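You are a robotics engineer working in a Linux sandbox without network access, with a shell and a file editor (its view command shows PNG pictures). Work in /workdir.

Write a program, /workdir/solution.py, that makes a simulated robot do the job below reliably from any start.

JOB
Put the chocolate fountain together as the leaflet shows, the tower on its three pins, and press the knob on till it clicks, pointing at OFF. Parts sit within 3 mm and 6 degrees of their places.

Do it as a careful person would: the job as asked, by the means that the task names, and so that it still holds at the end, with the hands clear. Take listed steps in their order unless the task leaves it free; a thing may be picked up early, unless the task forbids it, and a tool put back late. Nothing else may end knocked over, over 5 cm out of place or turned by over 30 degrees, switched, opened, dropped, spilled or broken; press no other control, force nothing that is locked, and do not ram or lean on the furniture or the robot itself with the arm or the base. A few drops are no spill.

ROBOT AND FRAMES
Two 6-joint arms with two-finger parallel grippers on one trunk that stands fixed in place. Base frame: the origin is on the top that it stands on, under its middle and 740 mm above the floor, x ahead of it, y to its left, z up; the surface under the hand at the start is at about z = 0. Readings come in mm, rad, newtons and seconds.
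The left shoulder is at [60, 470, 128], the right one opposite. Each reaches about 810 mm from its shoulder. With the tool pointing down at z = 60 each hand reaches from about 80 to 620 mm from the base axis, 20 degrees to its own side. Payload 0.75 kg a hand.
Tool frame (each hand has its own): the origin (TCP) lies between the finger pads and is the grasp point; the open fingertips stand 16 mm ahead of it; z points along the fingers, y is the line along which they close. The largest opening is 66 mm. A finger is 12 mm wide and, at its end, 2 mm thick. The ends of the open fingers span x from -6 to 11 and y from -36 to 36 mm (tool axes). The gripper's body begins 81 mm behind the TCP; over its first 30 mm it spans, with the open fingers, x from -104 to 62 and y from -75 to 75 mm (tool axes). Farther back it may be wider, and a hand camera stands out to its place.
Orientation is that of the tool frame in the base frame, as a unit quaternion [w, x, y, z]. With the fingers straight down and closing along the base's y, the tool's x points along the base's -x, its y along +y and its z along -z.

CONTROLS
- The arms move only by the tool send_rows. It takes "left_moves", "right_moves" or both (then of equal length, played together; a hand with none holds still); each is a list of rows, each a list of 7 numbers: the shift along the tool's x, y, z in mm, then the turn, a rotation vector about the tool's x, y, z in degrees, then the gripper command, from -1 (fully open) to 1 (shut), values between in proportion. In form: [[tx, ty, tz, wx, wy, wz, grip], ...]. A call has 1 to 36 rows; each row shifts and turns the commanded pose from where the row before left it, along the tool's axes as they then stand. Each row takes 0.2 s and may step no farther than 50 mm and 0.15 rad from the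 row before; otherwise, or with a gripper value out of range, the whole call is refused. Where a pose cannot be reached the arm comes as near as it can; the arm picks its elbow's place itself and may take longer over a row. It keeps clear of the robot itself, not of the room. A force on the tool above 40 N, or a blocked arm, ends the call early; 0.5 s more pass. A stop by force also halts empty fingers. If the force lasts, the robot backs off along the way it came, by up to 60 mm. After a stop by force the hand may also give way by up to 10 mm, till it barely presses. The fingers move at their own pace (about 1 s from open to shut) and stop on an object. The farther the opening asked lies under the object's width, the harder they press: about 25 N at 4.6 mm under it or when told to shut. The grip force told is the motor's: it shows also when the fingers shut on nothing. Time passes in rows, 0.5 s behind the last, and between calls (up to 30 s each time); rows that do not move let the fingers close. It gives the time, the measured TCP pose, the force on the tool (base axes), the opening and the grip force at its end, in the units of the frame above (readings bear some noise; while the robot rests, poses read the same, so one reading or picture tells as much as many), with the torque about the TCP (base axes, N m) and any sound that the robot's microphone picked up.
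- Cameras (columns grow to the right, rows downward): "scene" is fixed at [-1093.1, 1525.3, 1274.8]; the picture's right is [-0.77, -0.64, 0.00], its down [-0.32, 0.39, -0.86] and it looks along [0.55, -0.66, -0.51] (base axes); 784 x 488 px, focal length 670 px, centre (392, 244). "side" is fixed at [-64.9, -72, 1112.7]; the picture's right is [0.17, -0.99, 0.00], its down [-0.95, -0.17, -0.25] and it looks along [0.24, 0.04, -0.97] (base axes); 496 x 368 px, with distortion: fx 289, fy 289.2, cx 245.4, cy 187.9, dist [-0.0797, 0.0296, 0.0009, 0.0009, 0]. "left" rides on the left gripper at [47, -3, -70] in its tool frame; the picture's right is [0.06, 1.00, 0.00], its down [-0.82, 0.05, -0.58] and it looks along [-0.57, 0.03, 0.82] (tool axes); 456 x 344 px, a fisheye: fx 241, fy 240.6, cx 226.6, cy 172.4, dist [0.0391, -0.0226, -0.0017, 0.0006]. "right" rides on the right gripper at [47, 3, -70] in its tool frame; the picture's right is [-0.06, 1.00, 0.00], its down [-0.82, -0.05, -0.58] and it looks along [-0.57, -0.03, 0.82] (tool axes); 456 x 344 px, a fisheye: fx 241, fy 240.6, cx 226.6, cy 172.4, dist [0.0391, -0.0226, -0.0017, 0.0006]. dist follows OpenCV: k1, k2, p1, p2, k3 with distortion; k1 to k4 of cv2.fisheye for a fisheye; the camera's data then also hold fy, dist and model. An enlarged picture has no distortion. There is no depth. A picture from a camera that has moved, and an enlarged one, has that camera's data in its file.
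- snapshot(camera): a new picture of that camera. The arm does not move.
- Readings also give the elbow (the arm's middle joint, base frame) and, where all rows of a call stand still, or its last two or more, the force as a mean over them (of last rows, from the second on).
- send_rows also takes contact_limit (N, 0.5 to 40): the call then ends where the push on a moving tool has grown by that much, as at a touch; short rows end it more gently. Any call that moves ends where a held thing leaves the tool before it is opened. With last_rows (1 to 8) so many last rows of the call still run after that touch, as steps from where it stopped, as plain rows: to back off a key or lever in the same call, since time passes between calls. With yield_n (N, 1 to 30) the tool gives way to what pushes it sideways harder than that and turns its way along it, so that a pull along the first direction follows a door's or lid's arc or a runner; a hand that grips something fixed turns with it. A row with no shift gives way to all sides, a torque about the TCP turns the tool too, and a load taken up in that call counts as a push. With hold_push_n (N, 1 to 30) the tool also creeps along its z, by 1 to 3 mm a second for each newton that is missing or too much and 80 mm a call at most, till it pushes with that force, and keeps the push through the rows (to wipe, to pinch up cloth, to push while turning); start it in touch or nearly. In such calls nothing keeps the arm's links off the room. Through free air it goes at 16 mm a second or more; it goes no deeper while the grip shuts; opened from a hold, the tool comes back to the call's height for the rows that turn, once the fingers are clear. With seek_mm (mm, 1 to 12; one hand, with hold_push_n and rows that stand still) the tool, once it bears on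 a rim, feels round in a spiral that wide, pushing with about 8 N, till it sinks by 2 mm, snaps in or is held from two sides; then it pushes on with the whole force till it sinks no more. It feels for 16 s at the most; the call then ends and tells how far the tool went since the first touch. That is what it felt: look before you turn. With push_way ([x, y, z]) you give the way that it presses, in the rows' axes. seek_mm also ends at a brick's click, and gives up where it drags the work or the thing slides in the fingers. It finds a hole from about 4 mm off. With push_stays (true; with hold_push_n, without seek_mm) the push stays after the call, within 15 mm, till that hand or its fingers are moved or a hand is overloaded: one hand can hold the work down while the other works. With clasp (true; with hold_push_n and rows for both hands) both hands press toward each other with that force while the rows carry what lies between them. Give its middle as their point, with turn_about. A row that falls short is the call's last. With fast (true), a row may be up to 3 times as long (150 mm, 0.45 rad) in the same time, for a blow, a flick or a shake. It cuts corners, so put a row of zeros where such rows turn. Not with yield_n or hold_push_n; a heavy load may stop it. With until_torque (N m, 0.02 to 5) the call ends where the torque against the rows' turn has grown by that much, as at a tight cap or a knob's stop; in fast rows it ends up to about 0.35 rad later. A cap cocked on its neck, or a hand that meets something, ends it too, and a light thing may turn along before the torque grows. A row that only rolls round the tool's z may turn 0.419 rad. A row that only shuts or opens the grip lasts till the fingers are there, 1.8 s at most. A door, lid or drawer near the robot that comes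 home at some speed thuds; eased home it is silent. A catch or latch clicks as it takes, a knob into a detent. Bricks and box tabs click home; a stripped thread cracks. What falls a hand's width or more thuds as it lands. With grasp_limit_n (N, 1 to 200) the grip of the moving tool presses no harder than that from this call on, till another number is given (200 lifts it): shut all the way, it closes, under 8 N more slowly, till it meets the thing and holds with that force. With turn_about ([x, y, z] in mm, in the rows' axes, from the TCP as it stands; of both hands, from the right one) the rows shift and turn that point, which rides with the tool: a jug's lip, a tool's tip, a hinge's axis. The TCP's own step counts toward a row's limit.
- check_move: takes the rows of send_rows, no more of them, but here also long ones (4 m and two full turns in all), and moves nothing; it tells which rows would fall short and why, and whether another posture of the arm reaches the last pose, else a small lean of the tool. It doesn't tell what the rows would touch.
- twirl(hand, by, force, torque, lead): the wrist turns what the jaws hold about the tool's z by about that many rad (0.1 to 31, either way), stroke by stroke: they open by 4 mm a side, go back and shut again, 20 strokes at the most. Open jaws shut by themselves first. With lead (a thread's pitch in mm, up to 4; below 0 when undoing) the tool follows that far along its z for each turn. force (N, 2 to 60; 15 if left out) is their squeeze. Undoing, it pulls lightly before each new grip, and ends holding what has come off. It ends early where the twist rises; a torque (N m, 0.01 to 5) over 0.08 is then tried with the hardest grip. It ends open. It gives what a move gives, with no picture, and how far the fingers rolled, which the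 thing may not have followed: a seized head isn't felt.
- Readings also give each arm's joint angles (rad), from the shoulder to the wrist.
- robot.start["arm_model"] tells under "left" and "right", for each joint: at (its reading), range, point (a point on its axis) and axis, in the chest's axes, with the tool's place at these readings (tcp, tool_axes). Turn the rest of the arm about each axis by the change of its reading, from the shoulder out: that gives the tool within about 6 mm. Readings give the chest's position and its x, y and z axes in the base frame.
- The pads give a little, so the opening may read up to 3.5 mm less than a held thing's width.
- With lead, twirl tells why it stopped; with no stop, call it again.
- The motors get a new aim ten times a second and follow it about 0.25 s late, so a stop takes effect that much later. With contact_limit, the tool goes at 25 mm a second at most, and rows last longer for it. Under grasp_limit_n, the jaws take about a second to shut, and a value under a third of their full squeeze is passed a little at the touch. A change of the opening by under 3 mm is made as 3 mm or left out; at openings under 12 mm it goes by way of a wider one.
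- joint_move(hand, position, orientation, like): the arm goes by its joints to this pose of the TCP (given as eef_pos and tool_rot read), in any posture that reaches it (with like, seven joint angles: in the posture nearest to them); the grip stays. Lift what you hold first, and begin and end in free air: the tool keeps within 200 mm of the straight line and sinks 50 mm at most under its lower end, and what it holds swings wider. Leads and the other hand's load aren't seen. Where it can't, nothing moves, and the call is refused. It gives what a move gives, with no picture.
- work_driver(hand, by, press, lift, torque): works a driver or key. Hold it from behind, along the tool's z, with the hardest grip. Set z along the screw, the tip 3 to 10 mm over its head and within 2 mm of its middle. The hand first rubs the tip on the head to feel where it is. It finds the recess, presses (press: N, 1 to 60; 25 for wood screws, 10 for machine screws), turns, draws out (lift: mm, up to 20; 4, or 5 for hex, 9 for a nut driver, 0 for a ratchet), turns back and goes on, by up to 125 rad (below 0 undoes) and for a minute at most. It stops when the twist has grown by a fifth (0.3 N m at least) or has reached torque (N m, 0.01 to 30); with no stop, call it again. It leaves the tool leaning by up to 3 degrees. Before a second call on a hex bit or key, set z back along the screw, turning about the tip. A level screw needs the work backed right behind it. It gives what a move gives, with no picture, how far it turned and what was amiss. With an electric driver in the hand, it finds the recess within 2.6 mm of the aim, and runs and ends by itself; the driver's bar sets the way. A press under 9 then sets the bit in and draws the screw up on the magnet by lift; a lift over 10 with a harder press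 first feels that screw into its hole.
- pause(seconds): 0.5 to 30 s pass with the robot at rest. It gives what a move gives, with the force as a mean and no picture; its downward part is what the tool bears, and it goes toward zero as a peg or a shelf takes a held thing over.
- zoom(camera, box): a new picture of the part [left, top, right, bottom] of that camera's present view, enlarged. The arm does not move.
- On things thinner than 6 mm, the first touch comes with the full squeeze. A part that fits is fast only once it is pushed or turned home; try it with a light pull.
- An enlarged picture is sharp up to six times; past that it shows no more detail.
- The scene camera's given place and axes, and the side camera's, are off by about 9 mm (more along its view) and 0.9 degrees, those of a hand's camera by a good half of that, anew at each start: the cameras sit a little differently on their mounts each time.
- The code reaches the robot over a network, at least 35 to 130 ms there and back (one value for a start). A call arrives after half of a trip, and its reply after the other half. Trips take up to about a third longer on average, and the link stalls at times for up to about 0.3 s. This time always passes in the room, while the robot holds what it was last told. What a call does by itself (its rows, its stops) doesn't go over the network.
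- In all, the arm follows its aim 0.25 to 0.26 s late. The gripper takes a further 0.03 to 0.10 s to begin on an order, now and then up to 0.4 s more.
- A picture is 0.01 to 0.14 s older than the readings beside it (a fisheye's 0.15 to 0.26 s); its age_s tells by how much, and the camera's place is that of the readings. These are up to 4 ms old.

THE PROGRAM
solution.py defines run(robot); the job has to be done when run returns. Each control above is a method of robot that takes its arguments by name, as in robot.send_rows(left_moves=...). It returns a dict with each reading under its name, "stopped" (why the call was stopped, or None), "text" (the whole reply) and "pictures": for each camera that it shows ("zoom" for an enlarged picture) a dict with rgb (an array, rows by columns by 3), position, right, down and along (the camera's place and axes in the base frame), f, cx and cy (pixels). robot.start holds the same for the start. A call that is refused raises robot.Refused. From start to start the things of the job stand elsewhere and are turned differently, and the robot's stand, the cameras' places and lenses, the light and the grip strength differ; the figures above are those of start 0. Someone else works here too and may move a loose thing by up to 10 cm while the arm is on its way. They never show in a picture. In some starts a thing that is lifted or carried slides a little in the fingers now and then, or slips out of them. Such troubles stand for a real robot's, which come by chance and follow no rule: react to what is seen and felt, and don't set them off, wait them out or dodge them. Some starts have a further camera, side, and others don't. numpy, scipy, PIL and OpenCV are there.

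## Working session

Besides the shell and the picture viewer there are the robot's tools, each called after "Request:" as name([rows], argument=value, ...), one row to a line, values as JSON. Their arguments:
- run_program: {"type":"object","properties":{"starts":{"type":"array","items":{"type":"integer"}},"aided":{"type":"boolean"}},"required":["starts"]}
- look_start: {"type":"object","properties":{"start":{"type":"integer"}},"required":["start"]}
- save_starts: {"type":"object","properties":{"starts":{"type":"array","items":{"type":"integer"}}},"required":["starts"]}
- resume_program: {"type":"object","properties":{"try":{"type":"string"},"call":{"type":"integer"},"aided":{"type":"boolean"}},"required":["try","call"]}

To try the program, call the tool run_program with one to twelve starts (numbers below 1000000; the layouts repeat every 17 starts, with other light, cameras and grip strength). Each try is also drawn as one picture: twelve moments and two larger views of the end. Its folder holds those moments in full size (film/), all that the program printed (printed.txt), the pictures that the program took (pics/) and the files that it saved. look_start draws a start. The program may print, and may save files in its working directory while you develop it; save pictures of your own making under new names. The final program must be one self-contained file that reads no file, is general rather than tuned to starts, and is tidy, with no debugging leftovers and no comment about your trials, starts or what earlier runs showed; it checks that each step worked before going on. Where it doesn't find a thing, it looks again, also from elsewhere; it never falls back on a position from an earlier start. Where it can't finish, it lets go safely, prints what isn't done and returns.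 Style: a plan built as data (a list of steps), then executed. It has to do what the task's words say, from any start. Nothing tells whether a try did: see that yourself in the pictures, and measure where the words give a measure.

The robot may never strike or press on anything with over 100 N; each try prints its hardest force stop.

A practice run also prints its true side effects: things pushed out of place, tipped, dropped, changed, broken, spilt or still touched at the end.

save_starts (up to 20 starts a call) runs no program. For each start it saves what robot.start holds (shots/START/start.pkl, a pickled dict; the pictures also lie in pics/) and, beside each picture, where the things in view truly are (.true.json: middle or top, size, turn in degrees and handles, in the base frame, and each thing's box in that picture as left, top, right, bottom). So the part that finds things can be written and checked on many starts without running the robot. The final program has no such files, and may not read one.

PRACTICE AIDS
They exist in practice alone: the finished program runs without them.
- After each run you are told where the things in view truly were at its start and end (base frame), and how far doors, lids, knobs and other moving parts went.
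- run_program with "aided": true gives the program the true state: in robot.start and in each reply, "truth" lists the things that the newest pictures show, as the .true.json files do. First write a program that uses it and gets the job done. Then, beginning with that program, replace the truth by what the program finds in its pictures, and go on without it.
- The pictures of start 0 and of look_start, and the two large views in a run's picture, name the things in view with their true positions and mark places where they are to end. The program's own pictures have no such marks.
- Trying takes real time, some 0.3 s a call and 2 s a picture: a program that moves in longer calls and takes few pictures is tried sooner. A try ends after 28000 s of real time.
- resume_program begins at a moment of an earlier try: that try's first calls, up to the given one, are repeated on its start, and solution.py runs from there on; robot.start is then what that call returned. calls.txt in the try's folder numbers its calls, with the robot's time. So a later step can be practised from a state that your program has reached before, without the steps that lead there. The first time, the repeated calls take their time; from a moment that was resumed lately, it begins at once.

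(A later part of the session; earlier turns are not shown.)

```bash
cd /workdir && sed -n 520,1020p solution.py
```

```text
    def settle(self, widths):
        """Draws the outline to edges within ever smaller widths (pixels)."""
        for width in widths:
            level = int(np.clip(np.log2(width / 1.5), 0, 3))
            outline = Outline(self.picture, self.shape, self.pose, self.others, 5 if level == 0 else 8)
            if len(outline.points) < 6:
                self.match, self.count = 0.0, 0
                return self
            rates = np.einsum("nik,ni->nk", outline.rates(self.pose), outline.normals(self.pose))
            offsets, weights = outline.find_edges(self.pose, level, int(3 * width / 2 ** level) + 2)
            strayed = six_of(inv(self.guess) @ self.pose)
            change = np.zeros(6)
            for _ in range(6):
                near = weights * np.exp(-0.5 * ((offsets - (rates @ change)[:, None]) / width) ** 2)
                total = near.sum(1)
                aim = (near * offsets).sum(1) / (total + 1e-9)
                trust = total / (total + 0.25) / (2 * width) ** 2
                self.information = rates.T @ (rates * trust[:, None])
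                pull = rates.T @ (trust * aim)
                change = np.linalg.solve(self.information + self.prior, pull - self.prior @ strayed)
            self.pull = pull - self.information @ change
            self.pose = self.pose @ nudge(change)
            self.match, self.count = near.max(1).mean(), len(near)
        return self

    def surprise(self):
        strayed = six_of(inv(self.guess) @ self.pose)
        return strayed @ self.prior @ strayed


def fit_shape(picture, shape, guess, spread, others=(), tries=3):
    """The best fit near a guess: shifts across the picture are searched, the rest is drawn in."""
    outline = Outline(picture, shape, guess, others, 6)
    if len(outline.points) < 6:
        return Fit(picture, shape, guess, spread, others)
    rates = outline.rates(guess)
    shift_rate = rates.mean(0)
    shift_spread = shift_rate @ spread @ shift_rate.T + np.eye(2)
    gain = spread @ shift_rate.T @ inv(shift_spread)
    rest = spread - gain @ shift_rate @ spread
    across = np.einsum("nik,ni->nk", rates, outline.normals(guess))
    blur = np.sqrt(np.einsum("nk,kl,nl->n", across, rest, across).mean())
    extent = outline.pixels(guess).std(0).max()
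    level = int(np.clip(np.log2(min(max(blur, 1), extent / 8) + 1e-3), 0, 3))
    reach = min(3 * np.sqrt(np.linalg.eigvalsh(shift_spread)[-1]) + 2, 200)
    widths = [w for w in (12, 8, 5, 3.3, 2.2) if w <= max(1.5 * 2 ** level, min(blur, extent / 8), 2.2)] + [1.5, 1.1]
    fits = []
    for shift in outline.shifts(guess, level, reach, tries):
        pose = guess @ nudge(gain @ shift)
        missing = outline.pixels(guess).mean(0) + shift - outline.pixels(pose).mean(0)
        fits.append(Fit(picture, shape, guess, spread, others, pose @ nudge(gain @ missing)).settle(widths))
    return max(fits, key=lambda fit: fit.match - 0.002 * fit.surprise()).settle([1.1])


# ----------------------------------------------------------------------------------------------
# An arm's links, in a frame at its shoulder
# ----------------------------------------------------------------------------------------------

SIDES = ("left", "right")
OTHER = {"left": "right", "right": "left"}
UPPER_ARM, FOREARM, HAND = np.array([60.0, 0.0, 300.0]), 299.7, 199.7
JOINTS_LOW = np.array([-1.31, -1.2, 0.45, -1.9, 0.2, -2.9])     # clear of stops, body and singular postures
JOINTS_HIGH = np.array([1.31, 1.17, 2.85, 1.9, 2.13, 2.9])
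BACKWARD_LOW = np.array([-1.31, -1.2, 0.45, -1.0, -1.2, -2.9])  # the same with the wrist bent backward
BACKWARD_HIGH = np.array([1.31, 1.17, 3.0, 1.0, -0.2, 2.9])
JOINT_LEVERS = np.array([450.0, 450.0, 400.0, 150.0, 200.0, 60.0])
OVERREACH = 0.04                                                # by so much these limits may be passed at need
FULLY_OPEN = 65.9


def links(joints):
    """The joints' axes, a point on each, and the tool's pose."""
    waist = rot_z(joints[0])
    elbow = waist @ rot_y(joints[1]) @ UPPER_ARM
    forearm = waist @ rot_y(joints[1] + joints[2] - np.pi / 2)
    wrist = elbow + FOREARM * forearm[:, 0]
    bent = forearm @ rot_x(joints[3]) @ rot_y(joints[4])
    tool = bent @ rot_x(joints[5]) @ rot_y(np.pi / 2)
    axes = np.array([UP, waist[:, 1], waist[:, 1], forearm[:, 0], bent[:, 1], bent[:, 0]])
    points = np.array([0 * UP, 0 * UP, elbow, wrist, wrist, wrist])
    return axes, points, frame(wrist + HAND * tool[:, 2], tool)


def solve_joints(tool):
    """The joints for a tool pose, elbow up. The wrist bends backward only where that saves it half a roll."""
    wrist = tool[:3, 3] - HAND * tool[:3, 2]
    upper = norm(UPPER_ARM)
    far = np.clip(norm(wrist), 50, upper + FOREARM - 1e-6)
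    rise = np.arctan2(wrist[2], np.hypot(wrist[0], wrist[1]))
    waist = heading(wrist)
    elbow_rise = rise + np.arccos((upper ** 2 + far ** 2 - FOREARM ** 2) / (2 * upper * far))
    shoulder = np.arctan2(UPPER_ARM[2], UPPER_ARM[0]) - elbow_rise
    pitch = np.arccos((FOREARM ** 2 + far ** 2 - upper ** 2) / (2 * FOREARM * far)) - rise
    w = (rot_z(waist) @ rot_y(pitch)).T @ tool[:3, :3] @ rot_y(-np.pi / 2)
    roll, bend, spin = np.arctan2(w[1, 0], -w[2, 0]), np.arccos(np.clip(w[0, 0], -1, 1)), np.arctan2(w[0, 1], w[0, 2])
    if abs(roll) > 2:
        roll, bend, spin = wrap(roll + np.pi), -bend, wrap(spin + np.pi)
    return np.array([waist, shoulder, pitch - shoulder + np.pi / 2, roll, bend, spin])


def limits(joints):
    return (JOINTS_LOW, JOINTS_HIGH) if joints[4] > 0 else (BACKWARD_LOW, BACKWARD_HIGH)


def leeway(joints):
    """How far each joint is from its limits."""
    low, high = limits(joints)
    return np.minimum(joints - low, high - joints)


def strain(joints):
    """How awkward a posture is; infinite beyond the joints' limits."""
    room = leeway(joints)
    if room.min() < 0:
        return np.inf
    nearness = np.exp(-room / 0.15) + np.exp(-room / 0.03)
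    return nearness.sum() + 0.1 * joints[3] ** 2 + 0.05 * joints[5] ** 2 + 4 * (joints[4] < 0)


def pointing(azimuth, tilt):
    """Tool axes with the fingers leaning from straight down toward an azimuth, and closing level."""
    return rot_z(azimuth) @ rot_y(np.pi - tilt)


def finger_balls(gap):
    """Small balls (x, y, z, radius) along the fingers' edges, in the tool's frame."""
    depths = [15, 6, -4, -15, -26, -38, -50, -63, -76]
    sections = [np.interp(depths, [-76, -45, -26, 16], edge) for edge in
                ([-28, -28, -15, 0.8], [22, 30, 17, 8.8], [5, 5, 5, 0.8], [23, 23, 19, 0.8])]
    return np.array([(x, side * (gap / 2 + y), z, 1.0) for z, x0, x1, y0, y1 in zip(depths, *sections)
                     for x in (x0, x1) for y in (y0, y1) for side in (-1, 1)])


HAND_BALLS = np.array([*((0, y, -100, 23) for y in range(-57, 58, 19)), (48, 0, -82, 20), (30, 0, -98, 20),
                       (-45, 0, -118, 26), (-80, -12, -128, 30), (-80, 12, -128, 30),
                       (0, 0, -135, 40), (0, 0, -168, 38), (0, 0, -200, 42)], float)


def arm_balls(shoulder, joints, tool_balls):
    """Balls that hold the arm, followed by those that ride with its tool, in the base frame."""
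    _, points, tool = links(joints)
    elbow, wrist = points[2], points[3]
    centres = np.vstack([np.outer([0.3, 0.55, 0.8, 1], elbow), elbow + np.outer(np.arange(1, 6) / 6, wrist - elbow),
                         apply(tool, tool_balls[:, :3])])
    return np.column_stack([apply(shoulder, centres), np.concatenate([[50, 40, 45, 55, 50, 45, 38, 38, 38], tool_balls[:, 3]])])


# ----------------------------------------------------------------------------------------------
# What is known of the world: a tree of poses with one Kalman filter over all their errors
# ----------------------------------------------------------------------------------------------

JOINT_ERRORS = np.diag(rad([0.8, 0.6, 0.7, 2.0, 1.2, 2.2]) ** 2)
FOOT_ERROR = spread_of(2.5, 0.25)
MOUNT_ERROR = spread_of(4.5, 0.5)
WOBBLE = spread_of(0.6, 0.15)       # what no calibration explains; it changes as the joints move
WOBBLE_RANGE = 0.6
FIT_ERROR = spread_of(0.1, 0.1)
DEPTH_ERROR = 0.004                 # of the distance: sizes are known no better


class World:
    """Each name has a pose in its parent's frame (None is the base frame) and six errors in its own."""

    def __init__(self):
        self.parent, self.local, self.slot = {}, {}, {}
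        self.spread = np.zeros((0, 0))
        self.joints, self.joint_errors = {}, {}
        self.surveyed = False

    def add_arm(self, side, shoulder, joints, mount):
        self.joints[side], self.joint_errors[side] = joints, np.zeros(6)
        self.put(side + " shoulder", None, frame(shoulder), FOOT_ERROR)
        self.put(side + " joints", side + " shoulder", np.eye(4), JOINT_ERRORS)
        self.put(side, side + " joints", np.eye(4), WOBBLE)
        self.put(side + " camera", side, mount, MOUNT_ERROR)

    def put(self, name, parent, local, spread):
        """Sets a pose anew, forgetting all that was known of it."""
        if name not in self.slot:
            self.slot[name] = slice(len(self.spread), len(self.spread) + 6)
            self.spread = block_diag(self.spread, spread)
        slot = self.slot[name]
        self.spread[slot], self.spread[:, slot] = 0, 0
        self.spread[slot, slot] = spread
        self.parent[name], self.local[name] = parent, local

    def loosen(self, name, spread):
        self.spread[self.slot[name], self.slot[name]] += spread

    def turn(self, name, turn):
        """Turns a thing's frame in a way that leaves its axis, and what is known of that, where it is."""
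        change = np.eye(len(self.spread))
        change[self.slot[name], self.slot[name]] = adjoint(inv(turn))
        self.spread = change @ self.spread @ change.T
        self.local[name] = self.local[name] @ turn

    def lies(self, name):
        return self.parent[name] is None and lean_of(self.local[name]) > np.pi / 4

    def trace(self, name):
        """A pose in the base frame, and how it moves with each of the errors."""
        if name is None:
            return np.eye(4), np.zeros((6, len(self.spread)))
        pose, rates = self.trace(self.parent[name])
        if name.endswith(" joints"):
            side = name.split()[0]
            axes, points, tool = links(self.joints[side] + self.joint_errors[side])
            rates[:, self.slot[name]] = adjoint(pose) @ np.hstack([np.cross(points, axes), axes]).T
            return pose @ tool, rates
        pose = pose @ self.local[name]
        rates[:, self.slot[name]] = adjoint(pose)
        return pose, rates

    def relate(self, name, seen_from):
        (pose, rates), (origin, origin_rates) = self.trace(name), self.trace(seen_from)
        return inv(origin) @ pose, adjoint(inv(pose)) @ (rates - origin_rates)

    def pose(self, name, seen_from=None):
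        return self.relate(name, seen_from)[0]

    def doubt(self, name, seen_from=None):
        rates = self.relate(name, seen_from)[1]
        return rates @ self.spread @ rates.T

    def hang(self, name, parent):
        """From now on the thing moves with another parent."""
        local, rates = self.relate(name, parent)
        change = np.eye(len(self.spread))
        change[self.slot[name]] = rates
        self.spread = change @ self.spread @ change.T
        self.parent[name], self.local[name] = parent, local

    def move_arm(self, side, joints):
        kept = np.exp(-norm(joints - self.joints[side]) / WOBBLE_RANGE)
        slot = self.slot[side]
        self.spread[slot] *= kept
        self.spread[:, slot] *= kept
        self.loosen(side, (1 - kept ** 2) * WOBBLE)
        self.local[side] = nudge(kept * six_of(self.local[side]))
        self.joints[side] = joints

    def learn(self, name, seen_from, pose, information, pull=np.zeros(6)):
        """Takes in a measured pose with its information matrix and the pull that was left on it."""
        expected, rates = self.relate(name, seen_from)
        shared = self.spread @ rates.T
        depth = np.pad(DEPTH_ERROR * inv(pose)[:3, 3], (0, 3))
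        gain = shared @ inv(information @ (rates @ shared + FIT_ERROR + np.outer(depth, depth)) + np.eye(6))
        change = gain @ (information @ six_of(inv(expected) @ pose) + pull)
        self.spread -= gain @ information @ shared.T
        self.spread = (self.spread + self.spread.T) / 2
        for each, slot in self.slot.items():
            if each.endswith(" joints"):
                self.joint_errors[each.split()[0]] += change[slot]
            else:
                self.local[each] = self.local[each] @ nudge(change[slot])

    def joints_for(self, side, tool):
        """The joint readings at which the tool truly has this pose."""
        return solve_joints(inv(self.local[side + " shoulder"]) @ tool @ inv(self.local[side])) - self.joint_errors[side]

    def balls(self, side, joints, tool_balls):
        return arm_balls(self.local[side + " shoulder"], joints + self.joint_errors[side], tool_balls)


# ----------------------------------------------------------------------------------------------
# Moving the arms. Their joints are soft and stick, so each is led by what it would lag.
# ----------------------------------------------------------------------------------------------

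OPEN, SHUT = -1.0, 1.0
ROWS_PER_CALL = 36
LANDING_NOISE = rad(0.35)
STIFFNESS = 1000 * np.array([100, 245, 400, 60, 130, 25])     # of the joints, in N mm a radian
ROW_UNITS = np.repeat([1, 180 / np.pi], 3)


class Trouble(Exception):
    """Something did not go as planned."""


def read_pose(reply, side):
    w, x, y, z = reply[side + "_tool_rot"]
    return frame(reply[side + "_eef_pos"], Rotation.from_quat([x, y, z, w]).as_matrix())


def expected_lag(joints):
    """How far the joints sag from their command, and how wide their friction's dead band is."""
    load = np.hypot(*links(joints)[1][3, :2]) / 500
    return rad([0, 0.9 * load - 0.1, 0.25, 0, 0.05, 0]), rad([0.1, 0.5 + 0.5 * load, 0.35, 0.1, 0.2, 0.15])


class Arms:
    """Sends joint paths as rows and keeps the world's joint readings up to date."""

    def __init__(self, robot, world):
        self.robot, self.world, self.reply = robot, world, robot.start
        self.aim, self.shoulder = {}, {}
        self.grip = dict.fromkeys(SIDES, OPEN)
        self.extra_lead = {side: np.zeros((2, 6)) for side in SIDES}
        self.aim_unsure = set(SIDES)
        self.clicked = False        # whether the knob was last heard to snap on, not to pop off
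        for side in SIDES:
            picture, tool = robot.start["pictures"][side], read_pose(robot.start, side)
            shoulder = np.add(robot.start["chest position"], robot.start["arm_model"][side]["point"][1])
            axes = Rotation.from_matrix(np.column_stack([picture[k] for k in ("right", "down", "along")])).as_matrix()
            self.aim[side], self.shoulder[side] = tool, frame(shoulder)
            world.add_arm(side, shoulder, self.read_joints(side), inv(tool) @ frame(picture["position"], axes))

    def read_joints(self, side):
        return solve_joints(inv(self.shoulder[side]) @ read_pose(self.reply, side))

    def gap(self, side):
        return self.reply[side + "_finger_gap"]

    def take(self, reply):
        sounds = str(reply.get("heard"))
        if "snap" in sounds or "pop" in sounds:
            self.clicked = sounds.rfind("snap") > sounds.rfind("pop")
        if "left_eef_pos" in reply:
            self.reply = reply
            for side in SIDES:
                self.world.move_arm(side, self.read_joints(side))
        return reply

    def command(self, side, joints, ways):
        """The pose to command so that joints moving in these ways (-1, 0, 1) come to these readings."""
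        sag, band = expected_lag(joints)
        down, up = self.extra_lead[side]
        lead = (up + down) / 2 - sag + ways * np.maximum(band + (up - down) / 2, 0)
        return self.shoulder[side] @ links(joints + lead)[2]

    def send(self, side, poses, **options):
        rows, aim = [], self.aim[side]
        for pose in poses:
            step = six_of(inv(aim) @ pose)
            parts = int(max(norm(step[:3]) / 48, norm(step[3:]) / 0.145)) + 1
            for k in range(parts):
                row = np.round(six_of(inv(aim) @ pose) / (parts - k) * ROW_UNITS, 1)
                aim = aim @ nudge(row / ROW_UNITS)
                rows.append([*row.tolist(), self.grip[side]])
        for first in range(0, len(rows), ROWS_PER_CALL):
            reply = self.take(self.robot.send_rows(**{side + "_moves": rows[first:first + ROWS_PER_CALL]}, **options))
            cut_short = reply["stopped"] or next((key for key in reply if "out of reach" in key), None)
            if cut_short:
                self.aim[side] = read_pose(reply, side)
                self.aim_unsure.add(side)
                raise Trouble(f"the {side} arm stopped short: {cut_short}")
        self.aim[side] = aim

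    def follow(self, side, path, learning):
        """Goes through joint readings, one to a row, and then eases the lead off."""
        path = np.vstack([self.world.joints[side], path])
        needed = np.abs(path - path[0]).max(0) * JOINT_LEVERS > 0.3
        ways = np.sign(np.diff(path, axis=0)) * needed
        rows = [(path[0], ways[0]), *zip(path[1:], ways), (path[-1], ways[-1]), (path[-1], np.zeros(6))]
        self.send(side, [self.command(side, *row) for row in rows])
        missed = np.clip(path[-1] - self.world.joints[side], -0.02, 0.02)
        missed = learning * (missed - np.clip(missed, -LANDING_NOISE, LANDING_NOISE) * [0.7, 0.4, 0.5, 0.8, 0.7, 0.8])
        self.extra_lead[side] += missed * np.array([ways[-1] < 0, ways[-1] > 0])

    def swing(self, side, stops, pace):
        """Goes by straight lines of the joints through some stops, at up to so many mm a row."""
        stops = np.vstack([self.world.joints[side], stops])
        run = np.concatenate([[0], np.cumsum(norm(np.diff(stops, axis=0) * [450, 450, 400, 280, 280, 280], axis=1) + 1e-6)])
        count = int(1.4 * run[-1] / pace) + 3
        speed = np.minimum(1, np.sin((np.arange(count) + 0.5) / count * np.pi) * 1.5)
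        reached = np.cumsum(speed) / speed.sum() * run[-1]
        self.extra_lead[side] *= 0.8
        self.follow(side, np.column_stack([np.interp(reached, run, column) for column in stops.T]), 0.7)

    def glide(self, side, goal, pace=6.0, learning=0.9):
        """Takes the tool along a straight line to a true pose, at so many mm a row."""
        start = self.world.pose(side)
        step = six_of(inv(start) @ goal)
        count = int(max(norm(step[:3]), 200 * norm(step[3:])) / pace) + 1
        shares = np.concatenate([np.arange(1, count), [count - 0.25] * (count > 1), [count]]) / count
        path = np.array([self.world.joints_for(side, start @ nudge(share * step)) for share in shares])
        now = self.world.joints[side]
        least = np.minimum(-OVERREACH, leeway(now) - 0.01)
        if any((leeway(joints) < least).any() or joints[4] * now[4] < 0 for joints in path):
            raise Trouble(f"the {side} arm cannot reach along its line")
        self.follow(side, path, learning)

    def miss(self, side, goal, point):
        """How far a point that rides with the tool is from where the goal would put it."""
        return apply(goal, point) - apply(self.world.pose(side), point)

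    def trim(self, side, goal, point=TIP, within=0.4, tries=6):
        """Glides to a pose again and again till a point of the tool is there."""
        for _ in range(tries):
            askew = norm(rotvec(inv(goal) @ self.world.pose(side)))
            if norm(self.miss(side, goal, point) * [1, 1, 0.4]) < within and askew < 0.015:
                return
            self.glide(side, goal)

    def push(self, side, force):
        """Presses straight down for a moment: each joint is led as far as its share of the force bends it."""
        joints = self.world.joints[side]
        axes, points, tool = links(joints)
        bend = np.cross(axes, apply(tool, TIP) - points) @ (-force * UP) / STIFFNESS
        ways = np.sign(bend) * (np.abs(bend) > 0.002)
        shares = (0.25, 0.5, 0.75, 1, 1, 1, 1, 0.6, 0.2, 0)
        self.send(side, [self.command(side, joints + share * bend, ways * (share > 0)) for share in shares])

    def seek(self, side, force, width):
        """Presses down, feeling round for a hole, till the tool sinks no more."""
        rows = [[0, 0, 0, 0, 0, 0, self.grip[side]]] * 8
        way = self.world.pose(side)[:3, :3].T @ -UP
        self.take(self.robot.send_rows(**{side + "_moves": rows}, hold_push_n=force, push_way=way.tolist(), seek_mm=width))
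        self.aim[side] = read_pose(self.reply, side)
        self.aim_unsure.add(side)

    def set_grip(self, side, grip):
        self.grip[side] = grip
        self.send(side, [self.aim[side]] * 3)

    def open_to(self, side, gap):
        self.set_grip(side, float(1 - 2 * gap / FULLY_OPEN))

    def regain_aim(self, side):
        """After a stop the commanded pose is not known exactly; a move by the joints sets it anew."""
        if side in self.aim_unsure:
            pose = self.command(side, self.world.joints[side], np.zeros(6))
            x, y, z, w = Rotation.from_matrix(pose[:3, :3]).as_quat().tolist()
            with suppress(self.robot.Refused):
                self.take(self.robot.joint_move(hand=side, position=pose[:3, 3].tolist(), orientation=[w, x, y, z],
                                                like=self.reply[side + "_joint angles"]))
                self.aim[side] = pose
            self.aim_unsure.remove(side)


# ----------------------------------------------------------------------------------------------
# Keeping clear: postures, paths and places to look from
# ----------------------------------------------------------------------------------------------

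HOME = np.array([0, -0.55, 1.55, 0, 1.6, 0])
TRAVEL_ROOM = 18.0
FINGER_ALLOWANCE = 8.5      # at work, fingers may come so much nearer to things than the rest of the arm
OWN_ROOM = 11.0             # what the robot itself keeps from the feet of its arms
UNSEEN = [Block(box((-400, 900), (-900, 900), (-10, 175)), drawn=False),    # what may stand where nothing is known yet
          Block([(x, y, z) for x, z in ((390, 0), (520, 275), (900, 275), (900, 0)) for y in (-900, 900)], drawn=False)]


class Room:
    """What is in the way of one arm as the world stands now; the other arm may be given in several postures."""

    def __init__(self, world, side, gap=FULLY_OPEN, without=(), other_postures=None):
        self.world, self.side = world, side
        standing = [name for name in BULKS if name in world.slot and name not in without and world.parent[name] not in SIDES]
        self.obstacles = [(inv(world.pose(name)), block) for name in standing for block in BULKS[name]]
        self.obstacles += [(inv(pose), block) for pose, block in ROBOT_BULKS]
        self.obstacles += [(np.eye(4), block) for block in UNSEEN if not world.surveyed]
        self.feet = [(inv(world.pose(each + " shoulder")), block) for each in SIDES for block in ARM_FOOT]
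        self.wall = apply(world.pose("leaflet"), (193, 0, 0))[0] if "leaflet" in world.slot else 700.0
        self.tool_balls = np.vstack([HAND_BALLS, finger_balls(gap), self.load(side)])
        other = OTHER[side]
        other_fingers = [(0, y, z, r) for y in (-35, 35) for z, r in ((0, 22), (-50, 35))]
        other_balls = np.vstack([HAND_BALLS, other_fingers, self.load(other)[::3]])
        self.other = np.vstack([world.balls(other, joints, other_balls) for joints in other_postures or [world.joints[other]]])

    def load(self, side):
        held = [name for name in BULKS if self.world.parent.get(name) == side]
        return np.vstack([np.zeros((0, 4)), *(part_balls(name, self.world.local[name]) for name in held)])

    def free(self, points, obstacles=None):
        """How far points are from everything that stands."""
        return np.min([block.distance(apply(back, points)) for back, block in obstacles or self.obstacles], axis=0)

    def from_other_arm(self, points):
        return (cdist(points, self.other[:, :3]) - self.other[:, 3]).min(1)

    def room(self, postures, tool_balls=None):
        """The least distance between the arm and anything else, for each posture."""
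        tool_balls = self.tool_balls if tool_balls is None else tool_balls
        balls = np.array([self.world.balls(self.side, joints, tool_balls) for joints in postures])
        points, radii = balls[:, 4:, :3].reshape(-1, 3), balls[:, 4:, 3].ravel()
        free = np.min([self.free(points), self.free(points, self.feet) - OWN_ROOM, points[:, 2], self.wall - points[:, 0],
                       self.from_other_arm(points) - 15], axis=0)
        return (free - radii).reshape(len(balls), -1).min(1)

    def working_room(self, postures, gap):
        """The least room in some postures at a part, leaving out what the hand holds."""
        return self.room(postures, np.vstack([HAND_BALLS, finger_balls(gap) - [0, 0, 0, FINGER_ALLOWANCE]])).min()

    def passable(self, start, goal, distance):
        """Whether a straight line of the joints keeps a distance; near the ends it may be less."""
        path = np.linspace(start, goal, int(np.abs((goal - start) * JOINT_LEVERS).sum() / 20) + 2)
        run = np.linspace(0, norm((goal - start) * JOINT_LEVERS), len(path))
        first, last = self.room(path[[0, -1]])
        wanted = np.minimum(distance, np.minimum(first - 1 + 0.1 * run, last - 1 + 0.1 * run[::-1]))
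        return all((self.room(path[k::4]) >= wanted[k::4]).all() for k in range(min(4, len(path))))

    def exits(self, joints):
        """Postures above, behind and around one, to go by."""
        tool = links(joints)[2]
        back = -unit(tool[:3, 3] * [1, 1, 0])
        shifts = [up * UP + way * back for up, way in ((50, 0), (110, 0), (110, 60), (190, 20), (190, 120), (280, 100))]
        shifts += [polar(reach, a, up) for reach, up in ((45, 10), (90, 70)) for a in around(8)] + [-70 * tool[:3, 2]]
        return [solve_joints(shifted(tool, shift)) for shift in shifts]

    def route(self, goal):
```

```bash
cd /workdir && sed -n 1020,1500p solution.py
```

```text
    def route(self, goal):
        """The stops of a clear way from the present joints to a goal, as wide a one as there is."""
        start = self.world.joints[self.side]
        if self.passable(start, goal, TRAVEL_ROOM):
            return [goal]
        midway = (start + goal) / 2 - [0, 0.45, 0, 0, 0, 0]
        detours = np.random.default_rng(0).normal(midway, [0.35, 0.25, 0.3, 0.3, 0.3, 0.3], (30, 6))
        stops = np.array([np.clip(stop, *limits(stop)) for stop in (*self.exits(start), *self.exits(goal), *detours, HOME)])
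        for distance in (TRAVEL_ROOM, 11, 5):
            way = self.shortest_way(np.vstack([start, goal, stops[self.room(stops) > distance]]), distance)
            if way is not None:
                return way
        raise Trouble(f"no clear way for the {self.side} arm")

    def shortest_way(self, stops, distance):
        """From the first stop to the second; legs are checked as the shortest way needs them."""
        lengths, clear = cdist(stops * JOINT_LEVERS, stops * JOINT_LEVERS) + 100, set()
        while True:
            distances, onward = dijkstra(lengths, indices=1, return_predecessors=True)
            if distances[0] == np.inf:
                return None
            way = [0]
            while way[-1] != 1:
                leg = way[-1], onward[way[-1]]
                if leg not in clear and not self.passable(*stops[list(leg)], distance):
                    lengths[leg] = lengths[leg[::-1]] = np.inf
                    break
                clear.add(leg)
                way.append(leg[1])
            else:
                return stops[way[1:]]

    def viewpoints(self, target, slants, distances, size=40.0, bearing=None):
        """Postures, best first, whose camera has a point in clear sight in the free part of its picture.

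        Slants are the wished angles of the line of sight from straight down, the first liked best.
        """
        mount = self.world.local[self.side + " camera"]
        sight = mount[:3, :3] @ rot_x(rad(14)) @ UP
        offset = np.arctan2(-sight[0], sight[2])
        options = []
        for (i, slant), (k, distance), azimuth in product(enumerate(slants), enumerate(distances), around(24)):
            axes = pointing(azimuth, rad(slant) - offset)
            eye = target - distance * axes @ sight
            joints = self.world.joints_for(self.side, frame(eye - axes @ mount[:3, 3], axes))
            aside = 0 if bearing is None else 3 * np.cos(azimuth - bearing) ** 2
            travel = 0.15 * norm(joints - self.world.joints[self.side])
            options.append((strain(joints) + 0.4 * i + 0.4 * k + aside + travel, joints, eye))
        for cost, joints, eye in sorted(options, key=lambda option: option[0]):
            if cost == np.inf:
                return
            line = eye + np.outer(np.linspace(0.1, 1 - size / norm(target - eye), 20), target - eye)
            if self.room([joints])[0] > TRAVEL_ROOM + 5 and self.free(line).min() > 0 and self.from_other_arm(line).min() > 0:
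                yield joints


def part_balls(name, pose):
    corners = apply(pose, np.vstack([block.corners for block in BULKS[name]]))
    return np.column_stack([corners, np.zeros(len(corners))])


# ----------------------------------------------------------------------------------------------
# Spotting things: each cell of the table is scored by how well a thing standing there fits the pictures
# ----------------------------------------------------------------------------------------------

CELL = 6.0
CELLS = np.mgrid[-100:850:CELL, -750:750:CELL, 0:1].transpose(1, 2, 3, 0)[:, :, 0]
GOOD_SCORE = 0.42

# How a standing part looks from afar: its colour, its radii at some heights, and how vague that outline is.
Look = namedtuple("Look", "colour rings blur")
LOOKS = {
    "base": Look("red", [(72, 14), (62, 57)], 7),
    "basin": Look("pale", [(54, 0), (86, 34)], 5),
    "auger": Look("pale", [(9, z) for z in range(10, 158, 18)], 8),
    "tower": Look("brown", [(40, 2), *((27 - z / 15, z) for z in range(46, 170, 15))], 7),
    "large tier": Look("pale", [(62, 0), (25, 38)], 5),
    "middle tier": Look("pale", [(50, 0), (22, 34)], 5),
    "small tier": Look("pale", [(39, 0), (19, 30)], 5),
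    "crown": Look("brown", [(19, 0), (29, 28)], 5),
    "knob": Look("pale", [(15, 0), (15, 17)], 5),
}


def standing(name):
    """The poses over a cell in which a part stands."""
    return [frame(STAND_HEIGHT * (name == "auger") * UP)]


def lying(name):
    """The poses in which a part lies on its side, with its middle over a cell."""
    (low_radius, low), *_, (high_radius, high) = LOOKS[name].rings
    pose = frame(axes=rot_y(np.pi / 2 + np.arctan2(low_radius - high_radius, high - low))) @ frame(-(low + high) / 2 * UP)
    return [upright(-part_balls(name, pose)[:, 2].min() * UP, yaw) @ pose for yaw in around(36)]


def ramp(values, low, high):
    return np.clip((values - low) / (high - low), 0, 1).astype(np.float32)


def grown(image, pixels):
    return cv2.dilate(image.astype(np.float32), cv2.getStructuringElement(cv2.MORPH_ELLIPSE, (2 * pixels + 1,) * 2))


def colours(rgb):
    """How much the pixels have of each colour, judged against the table's wood, which takes out light and cast."""
    logs = np.log(cv2.GaussianBlur(rgb.astype(np.float32), (0, 0), 1.0) + 8)
    red, yellow, light = logs[..., 0] - logs[..., 1], logs[..., 1] - logs[..., 2], logs[..., 0]
    woody = (red > 0.12) & (red < 0.6) & (yellow > 0.4) & (light > 4)
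    wood = [np.median(a[woody]) for a in (red, yellow, light)] if woody.sum() > 500 else [0.33, 0.7, 5.0]
    red, yellow, light = red / wood[0], yellow / wood[1], light - wood[2]
    pale = ramp((red + 2 * yellow) / 3, 0.9, 0.1) * ramp(light, -1.2, -0.7)
    body = ramp(red - yellow, 0.5, 1.5) * ramp(light, -1.3, -0.7)
    return {"pale": pale, "red": np.maximum(body, pale * grown(body, 12)),      # the red base has a pale top
            "brown": ramp(light, -0.25, -0.9) * ramp(red, 0.3, 0.9) * ramp(yellow - red, 0.3, -0.1),
            "wood": ramp(yellow, 0.35, 0.6) * ramp(light, -1.2, -0.9) * ramp(red - yellow, 1, 0.5)}


def silhouette(picture, blocks, pose):
    mask = np.zeros(picture.rgb.shape[:2], np.uint8)
    for block in blocks:
        corners = apply(pose, block.corners)
        if (corners[:, 2] > 1).any():
            halfway = (corners[:, None] + corners[None, ::max(1, len(corners) // 8)]).reshape(-1, 3) / 2
            pixels = picture.project(np.vstack([corners, halfway])).clip(-3000, 3000)
            cv2.fillConvexPoly(mask, cv2.convexHull(pixels.round().astype(np.int32)), 1)
    return mask


def outline(look, sights):
    """Points of a part's outline and their normals, by side (each has its opposite), line of sight and number."""
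    radii, heights = np.transpose(look.rings)
    flanks = np.arange(1, len(radii) - 1)
    turns = np.concatenate([around(16)[:8], 0 * flanks])[:, None]
    across = unit(np.cross(sights, UP))[:, None]
    normals = np.cos(turns) * across + np.sin(turns) * np.cross(across, sights[:, None])
    normals = np.array([normals, -normals])
    ring = (norm(normals[..., :2], axis=-1, keepdims=True) * radii + normals[..., 2:] * heights).argmax(-1)
    ring[..., 8:] = flanks
    return unit(normals * [1, 1, 0]) * radii[ring, None] + heights[ring, None] * UP, normals


class View:
    """A picture of the table with its camera's pose; only its clear pixels count."""

    def __init__(self, picture, camera, covered):
        self.picture, self.camera, self.colours = picture, camera, colours(picture.rgb)
        pixels = np.indices(covered.shape)[::-1].reshape(2, -1).T
        self.clear = (1 - grown(covered, 4)) * picture.holds(pixels, 1).reshape(covered.shape)

    def read(self, points, image):
        """An image's values at points of the base frame, and whether they are clear."""
        pixels = self.picture.project(apply(inv(self.camera), points.reshape(-1, 3))).clip(0, self.picture.size - 1)
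        u, v = pixels.round().astype(int).T
        return image[v, u].reshape(points.shape[:-1]), self.clear[v, u].reshape(points.shape[:-1])

    def scores(self, look, rest):
        """By cell: the contrast along the outline of a part resting there, and the weight of that finding."""
        colour, middles = self.colours[look.colour], CELLS + apply(rest, np.mean(look.rings, axis=0)[1] * UP)
        near, shown = self.read(middles, grown(colour, 14))
        tried, scores = (near > 0.3) & (shown > 0), np.zeros_like(shown)
        edges, normals = outline(look, unit(middles[tried] - self.camera[:3, 3]) @ rest[:3, :3])
        edges, normals = apply(rest, edges), normals @ rest[:3, :3].T
        inner, inner_clear = self.read(CELLS[tried][:, None] + edges - look.blur * normals, colour)
        outer, outer_clear = self.read(CELLS[tried][:, None] + edges + look.blur * normals, colour)
        seen = inner_clear * outer_clear
        contrast = np.where(seen, np.clip((inner - outer) / 0.4, -1, 1), 1)
        contrast = 0.3 * contrast + 0.7 * np.minimum(contrast, contrast[::-1])
        scores[tried] = (seen * contrast).sum((0, 2)) / (seen.sum((0, 2)) + 1e-6)
        shown[tried] = seen.mean((0, 2)) ** 2
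        return scores, shown * np.minimum(1, 450 / norm(middles - self.camera[:3, 3], axis=-1)) ** 2


def spot_part(views, name, rests, free):
    """The score and pose at the free cell on which the views agree best; each of them may be off by a few cells."""
    options = []
    for rest in rests(name):
        findings = [view.scores(LOOKS[name], rest) for view in views]
        weights = 0.3 + sum(grown(weight, 3) for _, weight in findings)
        options.append((free * sum(grown(scores * weight, 3) for scores, weight in findings) / weights, findings, rest))
    agreed, findings, rest = max(options, key=lambda option: option[0].max())
    near = norm(CELLS - CELLS.reshape(-1, 3)[agreed.argmax()], axis=-1) < 6 * CELL
    sharp = cv2.GaussianBlur(sum(scores.clip(0) ** 2 * weight for scores, weight in findings), (0, 0), 1.5)
    place = np.average(CELLS[near], 0, sharp[near] ** 4 + 1e-12)
    yaw = panel_turn(views, place) if name == "base" else 0
    return agreed.max(), upright(place, yaw) @ rest


def panel_turn(views, place):
    """The turn of the base, by where its red panel sticks out."""
    yaws = around(120)
    points = np.array([apply(upright(place, yaw), np.mgrid[-140:-89:10, -30:31:10, 25:26].reshape(3, -1).T) for yaw in yaws])
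    red, clear = np.transpose([view.read(points, view.colours["red"]) for view in views], (1, 2, 0, 3))
    return yaws[((red * clear).sum((1, 2)) / (clear.sum((1, 2)) + 20)).argmax()]


def spot_leaflet(views):
    """The leaflet's foot: a pale strip of its width where no picture shows wood, with wood before and beside it."""
    wood, pale = (np.max([np.prod(view.read(CELLS, view.colours[colour]), axis=0) for view in views], axis=0)
                  for colour in ("wood", "pale"))
    bare = wood - pale * (1 - wood)
    half = BOARD[:, 1].max()
    offsets = np.mgrid[-45:46, -45:46].transpose(1, 2, 0) * CELL
    options = []
    for yaw in rad(np.arange(-45, 46, 3)):
        x, y = (offsets @ rot_z(yaw)[:2, :2]).transpose(2, 0, 1)
        strip, within, beside = (x > 0) & (x < 40), np.abs(y) < half, (np.abs(y) > half) & (np.abs(y) < half + 30)
        zones = [(-1, strip & within), (1, (x < 0) & (x > -30) & within), (0.5, strip & beside),
                 (-0.5, strip & within & (np.abs(y) > half - 30))]
        scores = cv2.filter2D(bare, -1, sum(weight * zone / zone.sum() for weight, zone in zones).astype(np.float32)) / 3
        options.append((scores.max(), upright(CELLS.reshape(-1, 3)[scores.argmax()], yaw)))
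    return max(options, key=lambda option: option[0])


def footprint(name):
    return norm(BULKS[name][0].corners[:, :2], axis=1).max()


# ----------------------------------------------------------------------------------------------
# Looking: every fit of a known thing improves the knowledge of the thing and of the arm
# ----------------------------------------------------------------------------------------------

ON_TABLE = spread_of([15, 15, 0.3], [0.2, 0.2, 6])
ROUND_ON_TABLE = spread_of([10, 10, 0.3], [0.2, 0.2, 0.1])
ON_ITS_SIDE = spread_of([10, 10, 0.7], [1, 1, 7])
SLACK = spread_of(0.5, 0.3)
SLIDE = spread_of([3, 0.3, 3], [1.5, 6, 1.5])     # in the tool's axes
SWING = spread_of([3, 1.5, 3], 5)
GOOD_MATCH = 0.43
SURE_MATCH = 0.62

FOLD = {"basin": 3, "tower": 3, "auger": 1, "knob": 1}     # the parts that are not round, and their symmetry
ROLLING = ("tower", "knob")                                # those of them that can roll between the pads unnoticed


Shot = namedtuple("Shot", "side joints picture")


def bounds(name):
    """A ball around a thing, in its own frame."""
    corners = np.vstack([block.corners for block in BULKS[name]])
    middle = (corners.min(0) + corners.max(0)) / 2
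    return middle, norm(corners - middle, axis=1).max()


class Eyes:
    def __init__(self, robot, world, arms):
        self.robot, self.world, self.arms = robot, world, arms
        self.lens = {side: Picture(robot.start["pictures"][side]) for side in SIDES}
        self.keyed = {"base", "leaflet"}    # the things whose turn about their axis is known

    def things(self):
        return [name for name in SHAPES if name in self.world.slot]

    def shape(self, name):
        return SHAPES[name] + RIDGES.get(name, []) if name in self.keyed else SHAPES[name][:1]

    def shoot(self, side):
        return Shot(side, dict(self.world.joints), Picture(self.robot.snapshot(camera=side)["pictures"][side]))

    def close_up(self, side, point, radius):
        """A picture of a ball in the base frame, enlarged where that shows more."""
        lens, seen = self.lens[side], apply(self.world.pose(None, side + " camera"), point)
        half = max(38, max(radius, 40) * lens.f[0] / norm(seen))
        if half > 125:
            return self.shoot(side).picture
        u, v = np.clip(lens.project(seen)[0], half, lens.size - half)
        reply = self.robot.zoom(camera=side, box=[round(a) for a in (u - half, v - half, u + half, v + half)])
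        return Picture(reply["pictures"]["zoom"])

    def portrait(self, side, name, margin=8):
        middle, radius = bounds(name)
        return self.close_up(side, apply(self.world.pose(name), middle), radius + margin)

    def recall(self, joints):
        for side in SIDES:
            self.world.move_arm(side, joints[side])

    def screens(self, side, name):
        """The shapes that may hide a thing from a camera, with their poses."""
        camera = side + " camera"
        middle, radius = bounds(name)
        target = apply(self.world.pose(name, camera), middle)
        screens = [(finger_shape(self.arms.gap(each)) + (HAND_SHAPE if each != side else []), self.world.pose(each, camera))
                   for each in SIDES]
        for other in self.things():
            pose, (middle, reach) = self.world.pose(other, camera), bounds(other)
            centre = apply(pose, middle)
            nearest = target * np.clip(centre @ target / (target @ target), 0, 1)
            if other != name and norm(centre - nearest) < radius + reach:
                screens.append((SHAPES[other], pose))
        return screens

    def fit(self, name, side, picture):
        camera = side + " camera"
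        return fit_shape(picture, self.shape(name), self.world.pose(name, camera),
                         2 * self.world.doubt(name, camera) + SLACK, self.screens(side, name))

    def measure(self, name, side, picture):
        """Fits a thing near where it is thought to be, and learns from that if the fit is good."""
        fit = self.fit(name, side, picture)
        good = fit.match > GOOD_MATCH and fit.count >= 20 and fit.surprise() < 25
        if good:
            self.world.learn(name, side + " camera", fit.pose, fit.information, fit.pull)
        return good

    def track(self, name, side, picture):
        """Measures a held part, which may have slid or swung between the pads."""
        self.world.loosen(name, spread_of(0.2, 0.3))
        calm, spread = self.fit(name, side, picture), self.world.spread.copy()
        to_part = adjoint(inv(self.world.local[name]) @ frame(TIP))
        self.world.loosen(name, to_part @ SLIDE @ to_part.T)
        slid = self.fit(name, side, picture)
        if slid.match < calm.match + 0.04 and calm.surprise() < 6:
            self.world.spread = spread
        if slid.match < SURE_MATCH or slid.surprise() > 12:
            self.try_swings(name, side, picture, to_part @ (SLIDE + SWING) @ to_part.T, max(slid.match, GOOD_MATCH) + 0.05)
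        return self.measure(name, side, picture)

    def try_swings(self, name, side, picture, looseness, to_beat):
        """Turns a held part about the pads in many ways, and keeps the one that fits best if it beats a match."""
        start = self.world.local[name]
        options = [(to_beat, start, self.world.spread.copy())]
        self.world.loosen(name, looseness)
        for swing in product(rad([0, -18, 18]), repeat=3):
            self.world.local[name] = frame(TIP, rot(swing)) @ frame(-TIP) @ start
            options.append((self.fit(name, side, picture).match - 0.05 * norm(swing), self.world.local[name], self.world.spread))
        _, self.world.local[name], self.world.spread = max(options, key=lambda option: option[0])

    def watch(self, name, marks, sides):
        """Looks at a part and at some marks near it, first with the working hand; tells whether it and a mark were seen."""
        seen = set()
        middle, radius = bounds(name)
        for side in sides:
            own = side == sides[0]
            picture = self.close_up(side, apply(self.world.pose(name), middle / 2), radius + (30 if own else 15))
            for each in (name, *marks) if own else (*marks, name):
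                if self.track(each, side, picture) if self.world.parent[each] == side else self.measure(each, side, picture):
                    seen.add(each)
            if name in ROLLING and name in seen & self.keyed and unit(self.world.pose(side + " camera", name)[:3, 3])[2] > 0.4:
                self.find_turn(name, side, rad(np.arange(-30, 31, 10)), 0.15)
        return name in seen and (len(seen) > 1 or not marks)

    def recognise(self, name, side):
        """Measures a part in a close picture, with its turn if it is not round and lets that be seen."""
        picture = self.portrait(side, name, 15)
        if name in FOLD and name not in self.keyed:
            placed = name == "auger" or self.measure(name, side, picture)
            if not (placed and self.find_turn(name, side, np.arange(0, 2 * np.pi / FOLD[name], rad(10)))):
                return False
            if name == "auger" or not self.world.lies(name):
                self.keyed.add(name)
        return self.measure(name, side, picture)

    def find_turn(self, name, side, yaws, loyalty=0.0):
        """Finds how a part is turned about its axis by its pins, holes, blade or pointer; if it lies, also which end is which.

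        It tries from some turns; that which the part is thought to have counts more by the loyalty.
        """
        camera = side + " camera"
        pose, doubt = self.world.pose(name, camera), 2 * self.world.doubt(name, camera) + SLACK
        doubt[5], doubt[:, 5], doubt[5, 5] = 0, 0, rad(6) ** 2
        foot = apply(self.world.pose(name), 10 * UP)
        picture = self.portrait(side, name, 15) if name == "auger" else self.close_up(side, foot, 45)
        marks, screens, options = SHAPES[name], self.screens(side, name), []
        flips = [frame(), frame(2 * bounds(name)[0] * UP, rot_y(np.pi))]
        if not self.world.lies(name):
            on_stand = name == "auger" and norm(self.world.pose(name, "stand")[:2, 3]) < 15
            marks, screens, flips = marks[1:] + [STAND] * int(on_stand), screens + [(marks[:1], pose)], flips[:1]
        for flip, yaw in product(flips, yaws):
            back = adjoint(inv(flip @ spun(yaw)))
            fit = fit_shape(picture, marks, pose @ flip @ spun(yaw), back @ doubt @ back.T, screens, 2)
            options.append((fit.match * min(1, fit.count / 20) - 0.003 * fit.surprise(), yaw, flip, fit))
        merit, _, flip, best = max(options, key=lambda option: option[0] + loyalty * (option[1] == 0))
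        if merit < GOOD_MATCH:
            return False
        self.world.turn(name, flip @ spun(yaw_of(inv(pose @ flip) @ best.pose)))
        self.world.loosen(name, spread_of(0, [0, 0, 3]))
        self.world.learn(name, camera, best.pose, best.information, best.pull)
        return True

    def find_fingers(self, shot):
        """Learns how the camera sits on its hand from the open fingers in its picture."""
        camera = shot.side + " camera"
        guess, spread = self.world.pose(shot.side, camera), spread_of([4.5, 4.5, 2], 0.3)
        fingers = finger_shape(self.arms.gap(shot.side))
        fit = max((fit_shape(shot.picture, fingers, guess @ frame(depth * UP), spread) for depth in range(-9, 10, 3)),
                  key=lambda fit: fit.match)
        if fit.match > GOOD_MATCH:
            self.world.learn(shot.side, camera, fit.pose, fit.information / 4, fit.pull / 4)

    def view(self, shot, name):
        """A picture to look for a thing in, without what the robot and the other known things cover."""
        camera = shot.side + " camera"
        covers = [(finger_shape(self.arms.gap(shot.side)), self.world.pose(shot.side, camera))]
        covers += [([block], self.world.pose(None, camera) @ pose) for pose, block in ROBOT_BULKS[:1]]
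        covers += [(ARM_FOOT, self.world.pose(side + " shoulder", camera)) for side in SIDES]
        covers += [(BULKS[other], self.world.pose(other, camera)) for other in self.things() if other != name]
        covered = np.any([silhouette(shot.picture, *cover) for cover in covers], axis=0)
        return View(shot.picture, self.world.pose(camera), covered)

    def free_cells(self, name, ruled_out):
        """The cells where a part has room beside the other things, and which are not near a place ruled out."""
        cells = CELLS.reshape(-1, 3) + 5 * UP
        distances = [block.distance(apply(self.world.pose(None, other), cells)) - 0.7 * footprint(name)
                     for other in self.things() if other != name and not self.world.parent[other] for block in BULKS[other]]
        distances += [norm(cells - place, axis=1) - 40 for place in (0 * UP, *ruled_out)]
        return np.min(distances, axis=0).reshape(CELLS.shape[:2]) > 0

    def in_each(self, shots):
        """Goes through earlier pictures with the arms as they were then."""
        now = dict(self.world.joints)
        for shot in shots:
            self.recall(shot.joints)
            yield shot
        self.recall(now)

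    def spot(self, shots, name, rests=standing, least_score=GOOD_SCORE, ruled_out=()):
        """Looks for a thing anywhere on the table in some pictures; tells whether it was found."""
        views = [self.view(shot, name) for shot in self.in_each(shots)]
        score, pose = spot_leaflet(views) if name == "leaflet" else spot_part(views, name, rests, self.free_cells(name, ruled_out))
        if score < least_score:
            return False
        to_part = adjoint(inv(pose) @ frame(apply(pose, bounds(name)[0])))
        spread = to_part @ ON_ITS_SIDE @ to_part.T if rests is lying else ON_TABLE if name == "base" else ROUND_ON_TABLE
        self.world.put(name, None, pose, spread)
        self.keyed -= {name} - {"base", "leaflet"}
        if name == "auger" and rests is standing:
            self.world.put("stand", None, shifted(pose, -STAND_HEIGHT * UP), ROUND_ON_TABLE)
        if name not in ("auger", "leaflet"):    # blade and print would mislead the fit
            for shot in self.in_each(sorted(shots, key=lambda shot: self.slant(shot, name))):
                self.measure(name, shot.side, shot.picture)
        return True

    def slant(self, shot, name):
        tool = self.world.local[shot.side + " shoulder"] @ links(shot.joints[shot.side])[2]
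        return norm(self.world.pose(name)[:2, 3] - tool[:2, 3])


# ----------------------------------------------------------------------------------------------
# The leaflet's steps
# ----------------------------------------------------------------------------------------------

# A part goes onto another at a seat, in one of so many turns. It comes straight down from a height over
# the seat. At each gate (also a height) a hole meets what goes into it; there it is tried with one twist
# (degrees) after another till it sinks. Some parts are pressed till they click.
Step = namedtuple("Step", "part onto seat turns height gates twists clicks", defaults=((0, 0), False))
ANY = 36
PLAN = [
    Step("basin", "base", (0, 0, 61.8), 3, 40, (28.6, 10.4)),
    Step("auger", "base", (0, 0, 72.0), 4, 30, (18.2,), twists=(0, 0, 7, -7, 14, -14)),
    Step("tower", "basin", (0, 0, 11.9), 3, 169, (158.4, 14)),
    Step("large tier", "tower", (0, 0, 38.1), ANY, 136, (103.6, 37.9)),
    Step("middle tier", "tower", (0, 0, 80.0), ANY, 98, (65.7, 34)),
    Step("small tier", "tower", (0, 0, 118.0), ANY, 64, (31.7,)),
    Step("crown", "tower", (0, 0, 154), ANY, 24, (12,)),
    Step("knob", "base", (*SHAFT[:2], 30.3), 1, 22, (11.3,), clicks=True),
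]


def seats(step):
    return [upright(step.seat, yaw) for yaw in around(step.turns)]


# ----------------------------------------------------------------------------------------------
# Choosing a hand and a grasp with which a part can be taken and also set down
# ----------------------------------------------------------------------------------------------

PAD = TIP - 4 * UP                  # the point of the tool that comes to a part's axis
LIFT = 45.0
RELAY_COST = 5.0

# A hold: the height and width at which the pads close, how much wider they open, and the tilts of the hand
# in degrees, the best liked first. It is tried from so many sides and needs so much room.
Hold = namedtuple("Hold", "height width margin tilts sides room", defaults=(ANY, 9.0))
HOLDS = {
    "basin": [Hold(18.5, 59.1, 7, (10, 0, 20, -10, -20))],
    "auger": [Hold(130.0, 21.0, 22, (20, 30, 10, 40, 50))],
    "tower": [Hold(152.0, 30.7, 22, (30, 40, 20, 50, 60)), Hold(119.0, 36.9, 22, (40, 50, 60))],
    "large tier": [Hold(34.5, 51.0, 15, (40, 35, 45, 50, -40, -50))],
    "middle tier": [Hold(30.5, 45.0, 20, (35, 30, 40, 45, 50, -40, -50))],
```

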